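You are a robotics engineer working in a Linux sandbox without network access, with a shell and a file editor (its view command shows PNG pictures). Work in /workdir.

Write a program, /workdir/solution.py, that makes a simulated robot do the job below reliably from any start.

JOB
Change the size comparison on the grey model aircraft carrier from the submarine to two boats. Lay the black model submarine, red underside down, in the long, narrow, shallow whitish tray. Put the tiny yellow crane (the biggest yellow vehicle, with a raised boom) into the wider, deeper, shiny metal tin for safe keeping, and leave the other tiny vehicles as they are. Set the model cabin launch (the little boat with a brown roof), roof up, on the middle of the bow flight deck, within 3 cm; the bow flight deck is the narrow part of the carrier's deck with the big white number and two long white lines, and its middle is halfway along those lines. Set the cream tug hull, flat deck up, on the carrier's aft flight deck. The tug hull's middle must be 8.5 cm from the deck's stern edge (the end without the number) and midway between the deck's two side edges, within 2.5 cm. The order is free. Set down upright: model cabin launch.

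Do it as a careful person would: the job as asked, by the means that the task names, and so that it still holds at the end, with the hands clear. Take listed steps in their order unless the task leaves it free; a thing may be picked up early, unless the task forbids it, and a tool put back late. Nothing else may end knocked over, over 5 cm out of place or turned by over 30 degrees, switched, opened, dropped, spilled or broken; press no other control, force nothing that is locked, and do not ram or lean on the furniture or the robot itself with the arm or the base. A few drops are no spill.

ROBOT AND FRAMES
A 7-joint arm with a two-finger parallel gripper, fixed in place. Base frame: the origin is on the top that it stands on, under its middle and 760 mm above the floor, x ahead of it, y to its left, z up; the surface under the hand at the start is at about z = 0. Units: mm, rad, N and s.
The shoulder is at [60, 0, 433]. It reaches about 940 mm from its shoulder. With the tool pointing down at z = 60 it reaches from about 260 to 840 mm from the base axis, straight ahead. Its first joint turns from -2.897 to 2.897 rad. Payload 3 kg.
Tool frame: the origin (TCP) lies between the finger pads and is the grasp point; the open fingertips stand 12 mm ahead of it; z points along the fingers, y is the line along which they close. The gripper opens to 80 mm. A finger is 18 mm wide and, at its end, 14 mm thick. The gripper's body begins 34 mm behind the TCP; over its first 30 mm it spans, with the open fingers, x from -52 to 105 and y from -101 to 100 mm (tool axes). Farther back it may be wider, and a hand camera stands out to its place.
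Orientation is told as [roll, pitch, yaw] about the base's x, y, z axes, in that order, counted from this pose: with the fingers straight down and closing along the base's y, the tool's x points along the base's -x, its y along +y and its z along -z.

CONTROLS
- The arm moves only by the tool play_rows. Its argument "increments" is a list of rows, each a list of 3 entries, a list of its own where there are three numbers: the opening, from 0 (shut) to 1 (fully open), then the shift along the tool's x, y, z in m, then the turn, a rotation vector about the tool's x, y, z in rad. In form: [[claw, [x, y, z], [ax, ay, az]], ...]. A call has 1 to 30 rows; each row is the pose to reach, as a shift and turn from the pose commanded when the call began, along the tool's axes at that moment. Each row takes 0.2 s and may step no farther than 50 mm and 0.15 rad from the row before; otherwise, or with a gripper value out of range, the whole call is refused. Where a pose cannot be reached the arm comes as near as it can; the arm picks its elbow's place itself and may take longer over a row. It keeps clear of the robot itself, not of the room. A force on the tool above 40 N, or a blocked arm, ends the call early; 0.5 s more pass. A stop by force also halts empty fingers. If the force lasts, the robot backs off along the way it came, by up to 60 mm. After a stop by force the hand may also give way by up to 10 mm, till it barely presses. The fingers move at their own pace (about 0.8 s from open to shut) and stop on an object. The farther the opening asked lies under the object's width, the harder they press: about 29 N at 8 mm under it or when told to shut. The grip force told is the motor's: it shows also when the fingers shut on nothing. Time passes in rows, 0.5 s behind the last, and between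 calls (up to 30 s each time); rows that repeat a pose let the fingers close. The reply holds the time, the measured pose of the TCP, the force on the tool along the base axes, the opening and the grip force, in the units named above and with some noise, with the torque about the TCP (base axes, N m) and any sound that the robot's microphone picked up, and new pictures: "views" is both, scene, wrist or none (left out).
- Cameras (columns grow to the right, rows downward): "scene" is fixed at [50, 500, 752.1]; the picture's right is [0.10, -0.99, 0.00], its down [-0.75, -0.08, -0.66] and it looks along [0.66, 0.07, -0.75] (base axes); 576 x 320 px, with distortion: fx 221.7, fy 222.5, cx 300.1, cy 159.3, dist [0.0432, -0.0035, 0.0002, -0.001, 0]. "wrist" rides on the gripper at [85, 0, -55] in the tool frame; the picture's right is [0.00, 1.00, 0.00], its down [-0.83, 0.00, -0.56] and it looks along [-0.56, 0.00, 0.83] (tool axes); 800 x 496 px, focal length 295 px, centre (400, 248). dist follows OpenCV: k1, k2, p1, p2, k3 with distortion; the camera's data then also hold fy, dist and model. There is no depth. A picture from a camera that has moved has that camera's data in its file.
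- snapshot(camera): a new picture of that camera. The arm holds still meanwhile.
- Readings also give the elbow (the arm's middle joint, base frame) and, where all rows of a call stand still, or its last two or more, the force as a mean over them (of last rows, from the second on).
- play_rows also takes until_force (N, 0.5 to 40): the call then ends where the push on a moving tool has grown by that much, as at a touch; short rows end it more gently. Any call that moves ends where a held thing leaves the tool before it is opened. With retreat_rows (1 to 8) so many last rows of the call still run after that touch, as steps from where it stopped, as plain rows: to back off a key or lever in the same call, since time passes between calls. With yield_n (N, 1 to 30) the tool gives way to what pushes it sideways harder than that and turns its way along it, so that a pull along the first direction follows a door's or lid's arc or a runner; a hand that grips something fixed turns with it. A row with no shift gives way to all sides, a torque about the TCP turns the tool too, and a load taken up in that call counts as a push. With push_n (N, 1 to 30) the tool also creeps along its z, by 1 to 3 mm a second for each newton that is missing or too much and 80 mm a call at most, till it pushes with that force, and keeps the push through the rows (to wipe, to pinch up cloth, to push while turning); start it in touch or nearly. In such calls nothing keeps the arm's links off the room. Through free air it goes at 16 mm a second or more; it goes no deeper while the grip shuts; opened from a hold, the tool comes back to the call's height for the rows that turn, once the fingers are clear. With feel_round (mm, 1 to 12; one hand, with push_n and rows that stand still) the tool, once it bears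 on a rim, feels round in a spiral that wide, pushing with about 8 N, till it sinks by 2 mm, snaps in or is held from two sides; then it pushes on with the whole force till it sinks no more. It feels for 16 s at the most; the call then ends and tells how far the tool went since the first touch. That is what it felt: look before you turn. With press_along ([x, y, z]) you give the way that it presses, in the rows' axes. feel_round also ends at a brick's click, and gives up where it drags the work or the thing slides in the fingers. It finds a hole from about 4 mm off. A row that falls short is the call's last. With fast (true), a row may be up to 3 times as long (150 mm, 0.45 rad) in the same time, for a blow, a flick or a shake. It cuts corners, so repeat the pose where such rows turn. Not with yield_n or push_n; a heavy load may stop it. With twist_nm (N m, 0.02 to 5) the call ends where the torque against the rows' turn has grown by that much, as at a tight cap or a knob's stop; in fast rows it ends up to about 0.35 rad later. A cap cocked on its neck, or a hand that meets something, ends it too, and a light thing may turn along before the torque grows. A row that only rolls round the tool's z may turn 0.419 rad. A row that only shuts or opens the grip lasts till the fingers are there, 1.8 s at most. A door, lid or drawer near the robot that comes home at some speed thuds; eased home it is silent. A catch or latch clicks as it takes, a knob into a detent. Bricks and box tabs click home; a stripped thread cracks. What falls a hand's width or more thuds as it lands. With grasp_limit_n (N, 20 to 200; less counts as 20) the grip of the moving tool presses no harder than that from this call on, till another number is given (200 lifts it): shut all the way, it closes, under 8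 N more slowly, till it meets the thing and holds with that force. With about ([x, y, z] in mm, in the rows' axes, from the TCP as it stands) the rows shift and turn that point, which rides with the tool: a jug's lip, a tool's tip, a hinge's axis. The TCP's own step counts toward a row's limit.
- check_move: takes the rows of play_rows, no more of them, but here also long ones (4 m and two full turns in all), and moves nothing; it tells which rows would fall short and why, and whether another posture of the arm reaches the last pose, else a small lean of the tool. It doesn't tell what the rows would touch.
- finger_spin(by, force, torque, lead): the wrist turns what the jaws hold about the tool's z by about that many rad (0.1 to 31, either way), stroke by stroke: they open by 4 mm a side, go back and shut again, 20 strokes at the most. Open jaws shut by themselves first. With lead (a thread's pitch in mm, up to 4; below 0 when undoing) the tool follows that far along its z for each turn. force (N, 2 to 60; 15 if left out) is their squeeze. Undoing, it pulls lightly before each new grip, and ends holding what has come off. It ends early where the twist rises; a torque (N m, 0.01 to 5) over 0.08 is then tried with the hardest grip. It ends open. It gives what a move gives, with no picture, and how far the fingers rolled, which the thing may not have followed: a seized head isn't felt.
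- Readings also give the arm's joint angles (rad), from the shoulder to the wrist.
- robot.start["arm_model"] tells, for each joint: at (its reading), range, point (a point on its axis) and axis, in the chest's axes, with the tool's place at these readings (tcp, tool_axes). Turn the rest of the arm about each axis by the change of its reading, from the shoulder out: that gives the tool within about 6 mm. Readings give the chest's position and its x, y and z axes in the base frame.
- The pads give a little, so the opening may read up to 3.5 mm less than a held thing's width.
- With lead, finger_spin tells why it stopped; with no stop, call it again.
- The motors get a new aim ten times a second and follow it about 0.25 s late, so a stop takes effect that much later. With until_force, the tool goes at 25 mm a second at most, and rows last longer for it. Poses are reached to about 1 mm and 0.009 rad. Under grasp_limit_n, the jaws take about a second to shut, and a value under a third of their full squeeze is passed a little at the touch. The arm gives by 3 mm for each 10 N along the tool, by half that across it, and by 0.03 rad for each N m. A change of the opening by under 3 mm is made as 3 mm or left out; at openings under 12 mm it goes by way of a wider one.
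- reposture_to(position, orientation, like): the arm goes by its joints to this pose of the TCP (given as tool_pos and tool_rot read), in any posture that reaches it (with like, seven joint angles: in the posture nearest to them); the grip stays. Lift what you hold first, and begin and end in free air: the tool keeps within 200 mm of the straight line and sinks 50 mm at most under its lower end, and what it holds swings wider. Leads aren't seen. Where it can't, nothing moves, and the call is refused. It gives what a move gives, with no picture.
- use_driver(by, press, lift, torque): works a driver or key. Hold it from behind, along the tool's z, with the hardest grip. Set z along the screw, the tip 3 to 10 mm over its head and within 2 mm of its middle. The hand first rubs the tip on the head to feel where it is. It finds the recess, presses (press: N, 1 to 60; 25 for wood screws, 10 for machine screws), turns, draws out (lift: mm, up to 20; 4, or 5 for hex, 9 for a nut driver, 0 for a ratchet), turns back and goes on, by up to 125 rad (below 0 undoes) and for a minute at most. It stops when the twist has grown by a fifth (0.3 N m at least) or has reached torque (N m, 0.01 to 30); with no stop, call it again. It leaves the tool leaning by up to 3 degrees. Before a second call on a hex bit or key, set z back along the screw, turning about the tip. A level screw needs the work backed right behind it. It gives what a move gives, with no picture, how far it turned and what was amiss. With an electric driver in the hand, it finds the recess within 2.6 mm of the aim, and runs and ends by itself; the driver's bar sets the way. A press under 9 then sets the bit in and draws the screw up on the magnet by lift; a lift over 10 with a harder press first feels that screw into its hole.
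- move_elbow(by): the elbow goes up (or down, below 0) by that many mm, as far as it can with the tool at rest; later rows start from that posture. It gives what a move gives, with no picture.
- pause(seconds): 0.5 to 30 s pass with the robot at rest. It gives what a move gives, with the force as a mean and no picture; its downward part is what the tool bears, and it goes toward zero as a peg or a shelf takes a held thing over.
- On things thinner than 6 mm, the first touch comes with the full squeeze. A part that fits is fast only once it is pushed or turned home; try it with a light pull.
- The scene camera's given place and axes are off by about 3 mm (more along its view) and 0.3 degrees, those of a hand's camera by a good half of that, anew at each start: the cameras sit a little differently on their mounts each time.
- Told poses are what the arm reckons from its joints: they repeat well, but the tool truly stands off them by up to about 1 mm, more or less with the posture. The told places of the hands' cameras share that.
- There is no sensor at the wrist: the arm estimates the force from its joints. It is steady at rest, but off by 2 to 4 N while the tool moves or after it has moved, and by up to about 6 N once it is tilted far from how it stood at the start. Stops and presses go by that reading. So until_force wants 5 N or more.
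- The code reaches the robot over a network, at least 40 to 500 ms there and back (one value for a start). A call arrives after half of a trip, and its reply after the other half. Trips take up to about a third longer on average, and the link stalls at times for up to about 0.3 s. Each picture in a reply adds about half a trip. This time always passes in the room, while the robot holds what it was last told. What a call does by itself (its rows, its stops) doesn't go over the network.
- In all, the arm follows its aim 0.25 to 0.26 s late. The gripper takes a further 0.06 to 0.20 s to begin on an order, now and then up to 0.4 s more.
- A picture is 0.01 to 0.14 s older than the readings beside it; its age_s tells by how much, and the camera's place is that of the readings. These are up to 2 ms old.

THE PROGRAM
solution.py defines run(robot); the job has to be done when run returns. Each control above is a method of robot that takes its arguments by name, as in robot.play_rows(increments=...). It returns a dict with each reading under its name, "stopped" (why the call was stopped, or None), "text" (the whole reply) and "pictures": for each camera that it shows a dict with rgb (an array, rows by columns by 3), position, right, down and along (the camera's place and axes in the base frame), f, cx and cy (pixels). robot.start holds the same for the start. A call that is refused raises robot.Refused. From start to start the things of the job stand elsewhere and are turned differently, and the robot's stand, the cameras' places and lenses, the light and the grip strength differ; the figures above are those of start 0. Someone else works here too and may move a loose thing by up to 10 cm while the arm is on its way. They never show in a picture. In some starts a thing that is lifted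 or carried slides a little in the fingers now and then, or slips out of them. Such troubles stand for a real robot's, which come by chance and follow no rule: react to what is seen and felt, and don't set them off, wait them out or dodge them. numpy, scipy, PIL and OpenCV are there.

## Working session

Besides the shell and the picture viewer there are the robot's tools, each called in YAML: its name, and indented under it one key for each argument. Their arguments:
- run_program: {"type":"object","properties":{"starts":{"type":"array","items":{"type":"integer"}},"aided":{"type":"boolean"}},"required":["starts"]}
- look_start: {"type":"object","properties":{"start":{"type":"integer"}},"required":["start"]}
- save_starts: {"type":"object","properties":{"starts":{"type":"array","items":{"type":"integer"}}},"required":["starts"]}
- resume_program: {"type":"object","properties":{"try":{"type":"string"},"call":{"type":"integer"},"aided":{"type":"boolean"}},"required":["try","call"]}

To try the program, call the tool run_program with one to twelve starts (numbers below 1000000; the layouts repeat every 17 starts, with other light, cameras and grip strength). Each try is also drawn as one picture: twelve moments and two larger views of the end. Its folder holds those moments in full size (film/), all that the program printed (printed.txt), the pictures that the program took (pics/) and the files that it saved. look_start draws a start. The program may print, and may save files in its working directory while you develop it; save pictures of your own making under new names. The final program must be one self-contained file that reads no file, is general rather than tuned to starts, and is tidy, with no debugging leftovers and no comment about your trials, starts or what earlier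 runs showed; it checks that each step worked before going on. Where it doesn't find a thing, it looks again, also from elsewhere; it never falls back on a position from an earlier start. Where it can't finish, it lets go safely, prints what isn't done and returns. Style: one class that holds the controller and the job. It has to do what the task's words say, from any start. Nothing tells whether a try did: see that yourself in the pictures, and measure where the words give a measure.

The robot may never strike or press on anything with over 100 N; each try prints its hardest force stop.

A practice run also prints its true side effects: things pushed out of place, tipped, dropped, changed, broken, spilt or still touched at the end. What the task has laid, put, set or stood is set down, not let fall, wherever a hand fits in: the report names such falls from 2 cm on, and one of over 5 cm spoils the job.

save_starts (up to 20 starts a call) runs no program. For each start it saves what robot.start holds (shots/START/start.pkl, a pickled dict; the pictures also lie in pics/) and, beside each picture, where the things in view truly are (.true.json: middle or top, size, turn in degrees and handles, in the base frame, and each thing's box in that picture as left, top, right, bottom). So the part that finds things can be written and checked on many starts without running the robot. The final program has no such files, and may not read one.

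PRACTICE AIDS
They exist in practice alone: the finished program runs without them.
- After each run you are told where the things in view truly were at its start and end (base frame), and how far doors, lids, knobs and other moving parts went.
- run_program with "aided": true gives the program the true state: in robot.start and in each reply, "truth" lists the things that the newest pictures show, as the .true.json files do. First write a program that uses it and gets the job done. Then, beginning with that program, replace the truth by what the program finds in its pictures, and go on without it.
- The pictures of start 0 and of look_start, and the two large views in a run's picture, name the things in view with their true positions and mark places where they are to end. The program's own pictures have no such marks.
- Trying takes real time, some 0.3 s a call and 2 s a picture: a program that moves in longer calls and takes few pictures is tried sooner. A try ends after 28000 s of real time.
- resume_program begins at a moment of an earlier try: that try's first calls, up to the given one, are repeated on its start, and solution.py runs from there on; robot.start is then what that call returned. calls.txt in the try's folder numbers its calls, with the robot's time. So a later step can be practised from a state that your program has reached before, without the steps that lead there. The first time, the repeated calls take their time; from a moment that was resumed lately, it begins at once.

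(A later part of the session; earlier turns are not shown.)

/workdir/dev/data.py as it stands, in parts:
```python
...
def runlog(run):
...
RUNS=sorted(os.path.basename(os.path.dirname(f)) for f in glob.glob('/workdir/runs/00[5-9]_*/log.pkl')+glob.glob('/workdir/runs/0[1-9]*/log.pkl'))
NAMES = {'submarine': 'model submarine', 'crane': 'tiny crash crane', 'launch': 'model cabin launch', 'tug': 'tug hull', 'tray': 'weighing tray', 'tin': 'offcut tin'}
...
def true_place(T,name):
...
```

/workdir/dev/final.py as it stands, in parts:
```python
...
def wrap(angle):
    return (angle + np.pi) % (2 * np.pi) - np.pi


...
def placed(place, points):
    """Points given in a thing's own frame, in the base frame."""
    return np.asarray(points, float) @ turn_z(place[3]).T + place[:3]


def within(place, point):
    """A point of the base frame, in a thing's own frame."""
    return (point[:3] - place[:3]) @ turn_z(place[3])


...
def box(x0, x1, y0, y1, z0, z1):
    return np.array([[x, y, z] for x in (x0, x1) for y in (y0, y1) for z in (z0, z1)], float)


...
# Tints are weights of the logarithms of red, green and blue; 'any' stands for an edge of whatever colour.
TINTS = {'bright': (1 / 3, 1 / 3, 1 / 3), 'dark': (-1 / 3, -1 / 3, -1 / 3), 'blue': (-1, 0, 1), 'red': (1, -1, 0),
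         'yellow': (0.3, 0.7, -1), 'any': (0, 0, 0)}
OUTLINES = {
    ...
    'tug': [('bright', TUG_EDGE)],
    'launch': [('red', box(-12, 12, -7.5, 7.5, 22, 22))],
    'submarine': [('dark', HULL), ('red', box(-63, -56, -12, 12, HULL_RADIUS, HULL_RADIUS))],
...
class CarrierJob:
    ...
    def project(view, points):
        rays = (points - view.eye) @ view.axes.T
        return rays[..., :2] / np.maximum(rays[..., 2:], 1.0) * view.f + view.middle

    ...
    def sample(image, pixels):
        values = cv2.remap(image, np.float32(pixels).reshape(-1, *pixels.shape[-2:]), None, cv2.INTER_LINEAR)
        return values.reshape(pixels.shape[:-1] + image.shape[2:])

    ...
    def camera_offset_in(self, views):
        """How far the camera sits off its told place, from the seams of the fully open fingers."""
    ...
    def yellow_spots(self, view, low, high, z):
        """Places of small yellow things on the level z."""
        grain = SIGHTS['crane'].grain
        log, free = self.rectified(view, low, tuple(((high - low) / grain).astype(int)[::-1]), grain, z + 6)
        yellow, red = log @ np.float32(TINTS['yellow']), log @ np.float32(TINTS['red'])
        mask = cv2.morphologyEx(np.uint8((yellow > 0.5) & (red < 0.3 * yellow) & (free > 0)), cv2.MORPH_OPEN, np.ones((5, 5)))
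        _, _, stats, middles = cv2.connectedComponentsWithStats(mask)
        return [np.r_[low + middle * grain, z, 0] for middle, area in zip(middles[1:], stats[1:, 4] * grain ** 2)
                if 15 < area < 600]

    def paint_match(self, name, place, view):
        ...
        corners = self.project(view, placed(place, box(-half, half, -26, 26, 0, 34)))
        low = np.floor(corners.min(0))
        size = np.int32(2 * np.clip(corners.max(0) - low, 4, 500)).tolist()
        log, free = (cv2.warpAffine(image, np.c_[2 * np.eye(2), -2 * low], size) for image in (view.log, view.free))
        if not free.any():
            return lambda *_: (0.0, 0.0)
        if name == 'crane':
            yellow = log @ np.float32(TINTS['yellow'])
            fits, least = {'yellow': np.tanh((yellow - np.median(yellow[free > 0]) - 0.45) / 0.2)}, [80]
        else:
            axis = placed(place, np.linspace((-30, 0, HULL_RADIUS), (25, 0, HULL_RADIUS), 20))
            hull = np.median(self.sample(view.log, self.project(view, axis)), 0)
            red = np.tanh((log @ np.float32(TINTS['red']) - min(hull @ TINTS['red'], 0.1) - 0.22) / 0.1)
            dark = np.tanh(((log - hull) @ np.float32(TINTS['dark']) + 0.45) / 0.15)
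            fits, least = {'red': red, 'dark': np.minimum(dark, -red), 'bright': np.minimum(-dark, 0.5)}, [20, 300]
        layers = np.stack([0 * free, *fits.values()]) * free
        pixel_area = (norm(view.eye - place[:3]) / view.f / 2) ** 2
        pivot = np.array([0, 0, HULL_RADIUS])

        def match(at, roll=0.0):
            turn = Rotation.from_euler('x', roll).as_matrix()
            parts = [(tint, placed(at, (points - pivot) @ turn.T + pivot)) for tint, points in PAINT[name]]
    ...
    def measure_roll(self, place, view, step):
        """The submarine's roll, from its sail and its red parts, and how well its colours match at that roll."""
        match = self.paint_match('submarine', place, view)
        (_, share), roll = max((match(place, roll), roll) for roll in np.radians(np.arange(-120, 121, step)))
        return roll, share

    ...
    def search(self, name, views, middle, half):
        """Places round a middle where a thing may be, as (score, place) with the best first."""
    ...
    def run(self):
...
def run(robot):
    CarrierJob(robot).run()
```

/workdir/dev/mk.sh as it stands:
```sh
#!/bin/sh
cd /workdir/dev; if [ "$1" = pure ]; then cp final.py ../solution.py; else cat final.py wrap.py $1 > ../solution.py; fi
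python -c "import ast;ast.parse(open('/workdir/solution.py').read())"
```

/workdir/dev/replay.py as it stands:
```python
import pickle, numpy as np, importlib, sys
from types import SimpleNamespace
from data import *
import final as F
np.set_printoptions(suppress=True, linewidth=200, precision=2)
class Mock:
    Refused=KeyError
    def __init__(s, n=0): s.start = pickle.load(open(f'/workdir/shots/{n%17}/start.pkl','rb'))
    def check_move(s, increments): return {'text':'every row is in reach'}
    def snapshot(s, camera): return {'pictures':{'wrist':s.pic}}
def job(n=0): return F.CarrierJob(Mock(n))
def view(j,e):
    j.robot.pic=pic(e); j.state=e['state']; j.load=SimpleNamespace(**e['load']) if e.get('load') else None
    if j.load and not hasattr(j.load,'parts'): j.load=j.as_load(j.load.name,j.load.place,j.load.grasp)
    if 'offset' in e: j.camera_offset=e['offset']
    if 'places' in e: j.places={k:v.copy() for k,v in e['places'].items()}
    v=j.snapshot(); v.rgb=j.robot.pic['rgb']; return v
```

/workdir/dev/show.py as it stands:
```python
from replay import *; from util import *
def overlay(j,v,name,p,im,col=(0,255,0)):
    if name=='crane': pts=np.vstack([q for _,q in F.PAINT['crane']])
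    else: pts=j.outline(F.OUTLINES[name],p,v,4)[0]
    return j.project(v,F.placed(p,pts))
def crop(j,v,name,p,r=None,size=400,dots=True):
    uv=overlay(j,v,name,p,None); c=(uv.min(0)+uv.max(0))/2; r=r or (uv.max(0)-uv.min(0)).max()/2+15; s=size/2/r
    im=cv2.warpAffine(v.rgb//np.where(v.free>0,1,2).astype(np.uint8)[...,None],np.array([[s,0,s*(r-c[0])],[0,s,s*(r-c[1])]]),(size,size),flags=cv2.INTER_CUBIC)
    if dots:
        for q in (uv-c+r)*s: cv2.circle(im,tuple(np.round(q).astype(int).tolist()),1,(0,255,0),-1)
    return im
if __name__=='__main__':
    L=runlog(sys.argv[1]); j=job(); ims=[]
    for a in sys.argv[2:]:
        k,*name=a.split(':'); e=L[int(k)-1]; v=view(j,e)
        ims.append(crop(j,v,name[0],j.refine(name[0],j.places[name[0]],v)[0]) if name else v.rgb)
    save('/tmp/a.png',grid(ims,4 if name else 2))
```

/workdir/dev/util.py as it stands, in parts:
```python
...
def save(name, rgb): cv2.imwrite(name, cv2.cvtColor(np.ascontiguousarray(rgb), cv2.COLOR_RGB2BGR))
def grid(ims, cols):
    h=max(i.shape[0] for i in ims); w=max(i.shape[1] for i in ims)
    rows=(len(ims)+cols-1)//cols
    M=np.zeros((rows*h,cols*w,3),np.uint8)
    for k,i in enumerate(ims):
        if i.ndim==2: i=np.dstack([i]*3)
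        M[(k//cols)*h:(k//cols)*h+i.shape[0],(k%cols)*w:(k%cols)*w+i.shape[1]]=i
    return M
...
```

View /tmp/a.png

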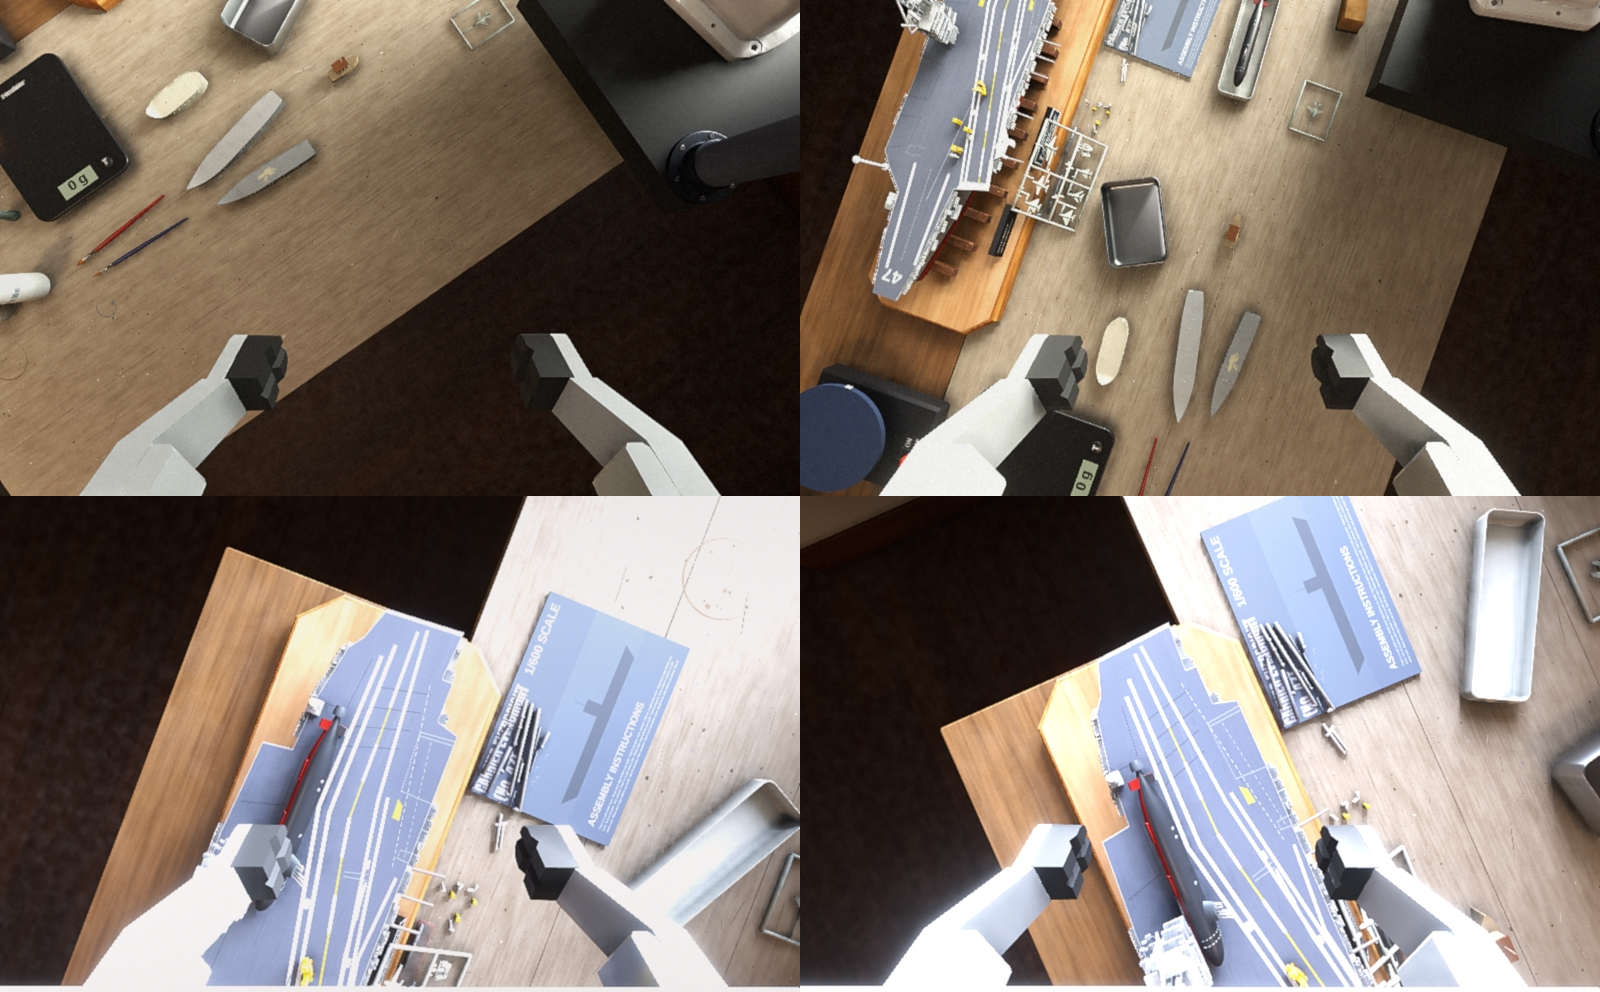

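```bash
cd /workdir/dev; cat > z.py <<'E'
# z.py name RUN:k ... zoom on the true place
from show import *
name=sys.argv[1]; ims=[]
for a in sys.argv[2:]:
    r,k=a.split(':'); L=runlog(r); j=job(); e=L[int(k)-1]; v=view(j,e); t=true_place(e['truth'],name)
    ims.append(crop(j,v,name,t,size=320,dots=False))
save('/tmp/a.png',grid(ims,5))
E
python z.py crane 013_start34:5 013_start34:12 013_start34:59 013_start34:60 013_start34:68 013_start34:69 013_start35:44 013_start48:5 011_start48:5 011_start36:5; cp /tmp/a.png /tmp/b.png; python z.py submarine 013_start48:10 013_start48:13 013_start48:14 013_start35:15 013_start35:19 013_start39:11 013_start39:20 012_start41:10 012_start41:11 013_start35:29; cat > cat2.py <<'E'
from PIL import Image
a=Image.open('/tmp/b.png');b=Image.open('/tmp/a.png')
c=Image.new('RGB',(max(a.width,b.width),a.height+b.height));c.paste(a,(0,0));c.paste(b,(0,a.height));c.save('/tmp/a.png')
E
python cat2.py
```

```text
(no output)
```

View /tmp/a.png

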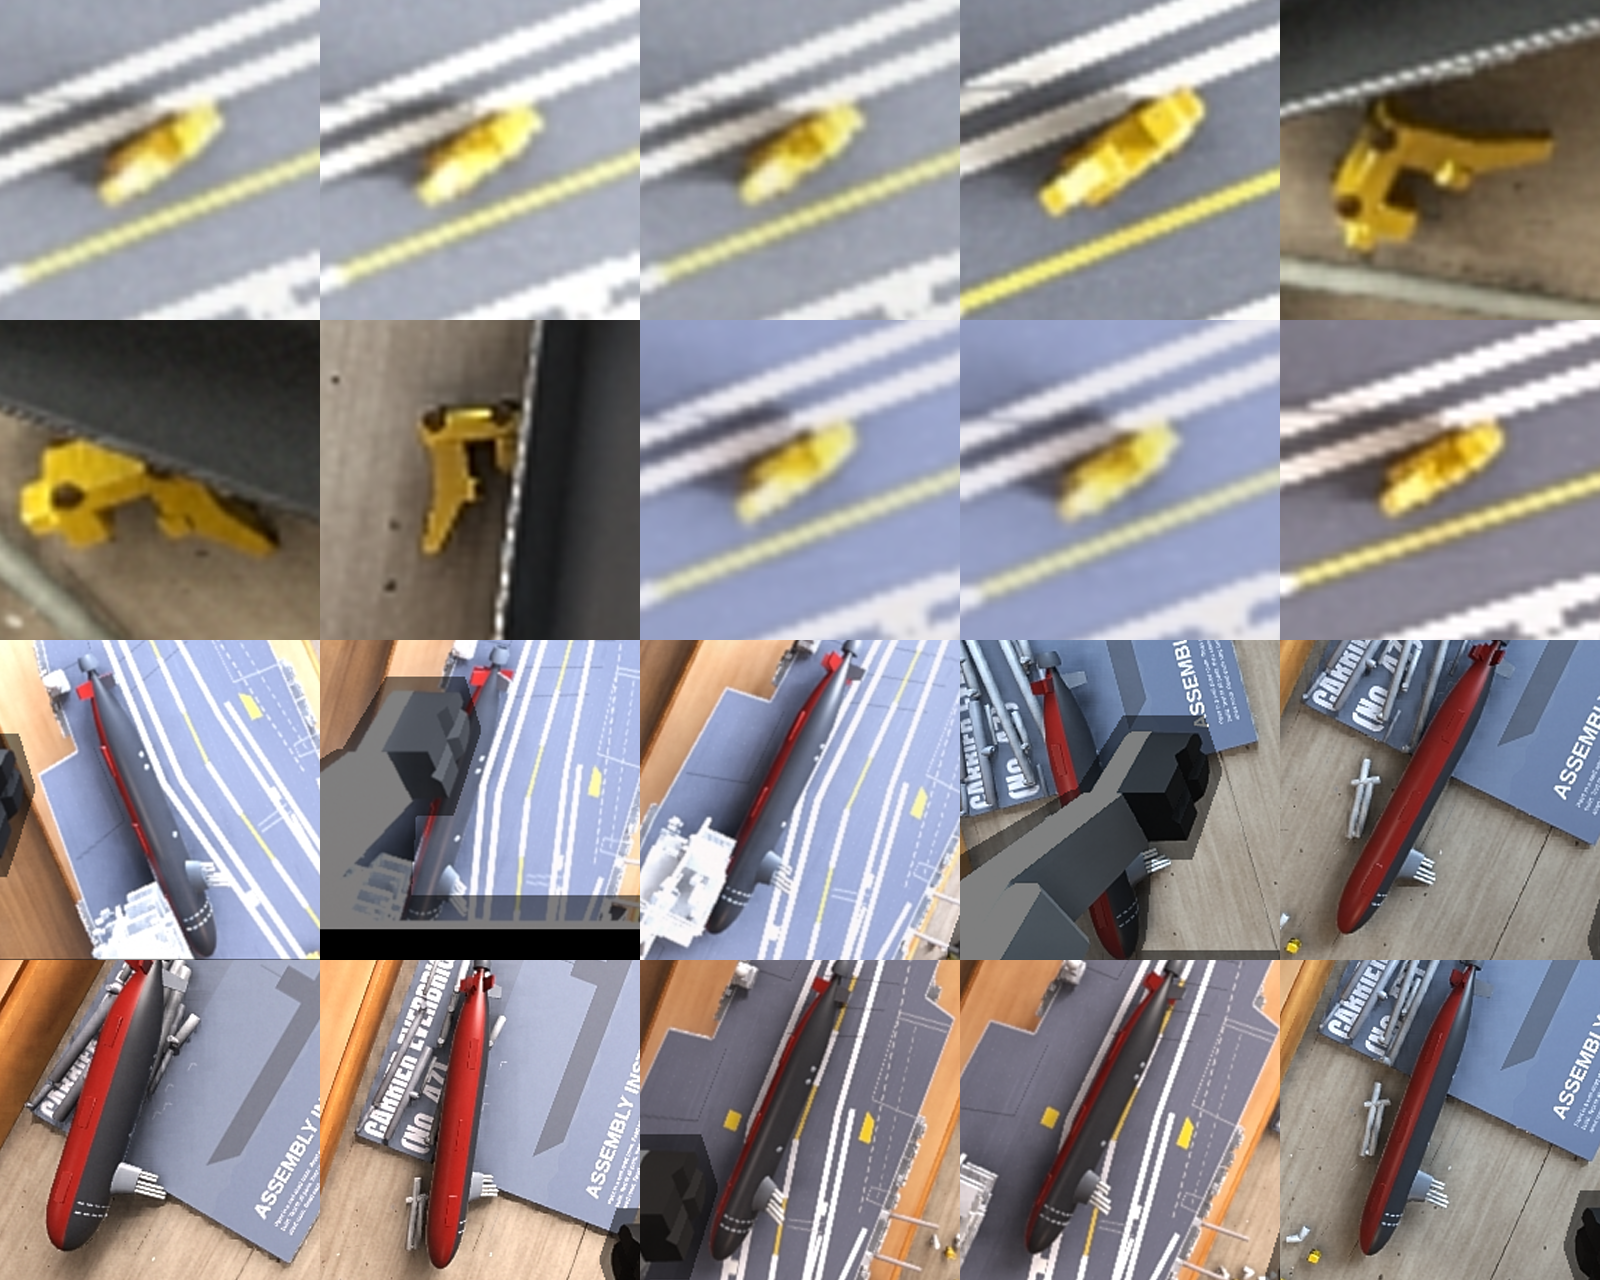

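```bash
cd /workdir/dev; cat > r13.py <<'E'
# offline eval of search for crane / submarine: r13.py name [part]
from replay import *
import time, os
from multiprocessing import Pool
name=sys.argv[1]
def one(run):
    L=runlog(run); j=job(); off=j.camera_offset_in([view(j,dict(e,offset=np.zeros(3))) for e in L[:4]]); out=[]; cnt={}
    for i,e in enumerate(L):
        st,_,nm=e['tag'].partition(':')
        if st!='locate' or 'file' not in e or e['load'] or 'carrier' not in e['places']: continue
        try: t=true_place(e['truth'],name); tilt=e['truth'][NAMES[name]].get('tilt',0)
        except KeyError: continue
        if run[:3]=='013' and run[-2:] in('50','43') and i>30: continue
        key=(nm,*np.round(t[:2]/10),tilt//10); cnt[key]=cnt.get(key,0)+1
        if nm not in (name,'carrier') or cnt[key]>(2 if tilt>15 and nm==name else 1): continue
        v=view(j,dict(e,offset=off)); px=j.project(v,t[:3])
        vis=j.sample(v.free,j.project(v,F.placed(t,np.linspace((-1,0,0),(1,0,0),9)*(70 if name=='submarine' else 9)))).mean()
        if nm=='carrier': mid,half=j.places['carrier'],280
        else: mid,half=np.r_[v.eye+v.axes[2]*(t[2]-v.eye[2])/v.axes[2,2],0],130
        r=j.search(name,[v],mid,half); d=[np.linalg.norm(p[:2]-t[:2]) for a,p in r]
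        hit=[(a,p) for (a,p),x in zip(r,d) if x<(14 if name=='submarine' else 9)]
        pos=hit[0][0] if hit else -1; neg=max([a for (a,p),x in zip(r,d) if x>(60 if name=='submarine' else 12)],default=-1); near=max([a for (a,p),x in zip(r,d) if 14<x<=60],default=-1)
        should=vis>0.85 and np.abs(t[:2]-mid[:2]).max()<half and (nm==name or t[2]>50)
        flip=hit and name=='submarine' and abs(F.wrap(hit[0][1][3]-t[3]))>0.3
        roll=np.degrees(j.measure_roll(hit[0][1],v,3)[0]) if hit and name=='submarine' else 0
        out.append((run[1:3]+'_'+run[9:]+':%d'%(i+1),nm,should,pos,neg,near,tilt,bool(flip),roll,F.within(t,hit[0][1])[:2] if hit else np.zeros(2)))
    return out
if __name__=='__main__':
    cv2.setNumThreads(1)
    runs=[r for r in RUNS if r[:3]>='008' and r[:3]!='009']
    with Pool(2) as p: R=sum(p.map(one,runs,1),[])
    pickle.dump(R,open('/tmp/r13.pkl','wb'))
    for nm in (name,'carrier'):
        for tl in (0,1):
            S=[r for r in R if r[1]==nm and r[2] and (r[6]>15)==tl]
            if S: print(nm,'tilted' if tl else 'upright',len(S),'median %.2f'%np.median([r[3] for r in S]),'err',np.mean([np.abs(r[9]) for r in S],0),'low',['%s %.2f t%d'%(r[0],r[3],r[6]) for r in sorted(S,key=lambda r:r[3])[:5]])
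        print('   neg',['%s %.2f'%(r[0],r[4]) for r in sorted([r for r in R if r[1]==nm],key=lambda r:-r[4])[:5]])
    print('beaten',[(r[0],'%.2f %.2f'%(r[3],max(r[4:6]))) for r in R if r[2] and max(r[4:6])>r[3]],'flipped',[r[0] for r in R if r[7] and r[2]])
    if name=='submarine': print('roll',sorted((r[6],int(abs(r[8]))) for r in R if r[2] and r[1]==name and r[3]>0 and (r[6]>15 or abs(r[8])>9)))
E
export OMP_NUM_THREADS=1; time python r13.py crane; time python r13.py submarine
```

```text
crane upright 49 median 0.93 err [0.97 0.68] low ['11_48:22 0.53 t0', '13_48:22 0.54 t0', '13_34:60 0.70 t0', '10_15:13 0.74 t0', '10_1:18 0.77 t0']
crane tilted 13 median 0.74 err [2.83 2.33] low ['13_35:38 0.42 t99', '13_34:65 0.58 t99', '13_34:76 0.61 t99', '13_50:27 0.63 t99', '13_35:39 0.67 t99']
   neg ['13_39:27 0.46', '11_46:23 0.36', '11_50:14 0.35', '11_43:18 0.34', '13_50:21 0.33']
carrier upright 28 median 0.79 err [0.98 1.05] low ['13_34:5 0.24 t0', '13_48:5 0.33 t0', '11_48:5 0.42 t0', '10_1:5 0.68 t0', '10_15:5 0.71 t0']
   neg ['08_8:5 0.30', '10_30:5 0.22', '13_39:41 0.22', '11_50:5 0.20', '11_46:5 0.20']
beaten [] flipped []
submarine upright 56 median 0.76 err [0.91 0.63] low ['11_48:9 0.57 t9', '12_13:18 0.62 t14', '11_48:21 0.64 t15', '13_50:14 0.69 t13', '10_15:12 0.69 t1']
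submarine tilted 23 median 0.63 err [1.65 5.5 ] low ['13_48:10 0.13 t56', '13_43:12 0.38 t112', '12_41:11 0.47 t50', '10_1:10 0.54 t27', '11_50:12 0.55 t26']
   neg ['10_30:6 0.41', '08_8:6 0.40', '11_43:10 0.39', '12_41:11 0.38', '13_50:14 0.37']
carrier upright 27 median 0.70 err [1.1  0.65] low ['10_30:5 0.45 t0', '11_50:5 0.48 t0', '12_41:5 0.51 t0', '13_39:5 0.52 t0', '13_50:5 0.54 t0']
carrier tilted 1 median 0.03 err [3.35 7.36] low ['13_48:11 0.03 t56']
   neg ['13_50:5 0.37', '11_50:22 0.36', '08_8:30 0.35', '11_50:5 0.34', '11_37:5 0.32']
beaten [('13_48:10', '0.13 0.27'), ('13_48:11', '0.03 0.26')] flipped []
roll [(9, 21), (12, 18), (14, 14), (15, 12), (16, 6), (16, 18), (19, 18), (19, 21), (21, 21), (22, 24), (26, 36), (27, 29), (27, 36), (41, 54), (46, 57), (46, 57), (46, 59), (50, 63), (50, 63), (56, 27), (59, 75), (64, 75), (66, 78), (83, 93), (111, 119), (111, 119), (112, 119)]
real	0m26.942s
user	0m49.658s
sys	0m1.591s

real	3m7.790s
user	6m0.854s
sys	0m2.329s
```

```bash
cd /workdir/dev; python - <<'E'
s=open('final.py').read()
def rep(a,b,n=1):
    global s
    assert s.count(a)==n,(a,s.count(a)); s=s.replace(a,b)
rep("""            fits, least = {'yellow': np.tanh((yellow - np.median(yellow[free > 0]) - 0.45) / 0.2)}, [80]
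""","""            usual, most = np.percentile(yellow[free > 0], (50, 99))
            enough = np.clip(0.33 * (most - usual), 0.22, 0.45)  # glare makes all yellow paler
            fits, least = {'yellow': np.tanh(2.2 * (yellow - usual - enough) / enough)}, [80]
""")
rep("(yellow > 0.5) & (red < 0.3 * yellow)","(yellow > 0.4) & (red < 0.3 * yellow)")
# submarine tints
rep("""TINTS = {'bright': (1 / 3, 1 / 3, 1 / 3), 'dark': (-1 / 3, -1 / 3, -1 / 3), 'blue': (-1, 0, 1), 'red': (1, -1, 0),
         'yellow': (0.3, 0.7, -1), 'any': (0, 0, 0)}""","""TINTS = {'bright': (1 / 3, 1 / 3, 1 / 3), 'dark': (0, -0.5, -0.5), 'blue': (-1, 0, 1), 'brown': (1, -1, 0),
         'red': (1, -1.5, 0.5), 'yellow': (0.3, 0.7, -1), 'any': (0, 0, 0)}""")
rep("'launch': [('red', box(","'launch': [('brown', box(")
rep("""        yellow, red = log @ np.float32(TINTS['yellow']), log @ np.float32(TINTS['red'])""","""        yellow, brown = log @ np.float32(TINTS['yellow']), log @ np.float32(TINTS['brown'])""")
rep("(red < 0.3 * yellow)","(brown < 0.3 * yellow)")
rep("""            red = np.tanh((log @ np.float32(TINTS['red']) - min(hull @ TINTS['red'], 0.1) - 0.22) / 0.1)
""","""            red = np.tanh((log @ np.float32(TINTS['red']) - 0.27) / 0.1)
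""")
open('final.py','w').write(s)
E
export OMP_NUM_THREADS=1; python r13.py crane; python r13.py submarine
```

```text
crane upright 49 median 0.95 err [0.95 0.64] low ['13_43:28 0.87 t0', '11_38:17 0.88 t0', '12_13:21 0.92 t0', '08_8:22 0.93 t0', '10_15:13 0.93 t0']
crane tilted 13 median 0.83 err [2.94 2.25] low ['13_50:27 0.67 t99', '13_35:38 0.70 t99', '13_34:65 0.74 t99', '13_39:26 0.79 t99', '13_34:76 0.81 t99']
   neg ['13_39:27 0.72', '13_34:60 0.54', '11_48:22 0.47', '10_15:13 0.41', '11_36:13 0.41']
carrier upright 28 median 0.93 err [0.84 0.97] low ['13_34:5 0.87 t0', '13_48:5 0.91 t0', '11_48:5 0.91 t0', '08_8:5 0.91 t0', '10_13:5 0.92 t0']
   neg ['08_8:5 0.74', '13_43:5 0.50', '10_6:30 0.49', '11_46:5 0.49', '11_43:5 0.48']
beaten [] flipped []
submarine upright 56 median 0.75 err [0.9  0.62] low ['12_13:18 0.55 t14', '11_48:21 0.59 t15', '11_48:9 0.59 t9', '12_41:18 0.61 t12', '11_50:13 0.67 t7']
submarine tilted 23 median 0.60 err [1.86 5.51] low ['13_48:10 0.07 t56', '13_43:12 0.37 t112', '13_35:97 0.45 t111', '11_50:12 0.45 t26', '10_1:10 0.45 t27']
   neg ['13_43:12 0.34', '10_6:9 0.27', '12_45:10 0.27', '13_35:9 0.26', '11_43:9 0.24']
carrier upright 27 median 0.54 err [1.04 0.65] low ['11_44:5 0.27 t0', '10_15:5 0.34 t0', '10_30:5 0.37 t0', '11_50:5 0.37 t0', '11_38:5 0.40 t0']
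carrier tilted 1 median 0.37 err [2.37 7.63] low ['13_48:11 0.37 t56']
   neg ['13_48:5 0.25', '11_44:21 0.19', '11_48:5 0.18', '13_35:54 0.18', '13_48:11 0.17']
beaten [('13_48:10', '0.07 0.15')] flipped []
roll [(9, 27), (12, 14), (14, 12), (15, 12), (16, 0), (16, 9), (19, 21), (19, 21), (21, 21), (22, 0), (26, 33), (27, 29), (27, 33), (41, 54), (46, 54), (46, 54), (46, 59), (50, 63), (50, 63), (56, 29), (59, 75), (64, 72), (66, 75), (83, 93), (111, 119), (111, 119), (112, 119)]
```

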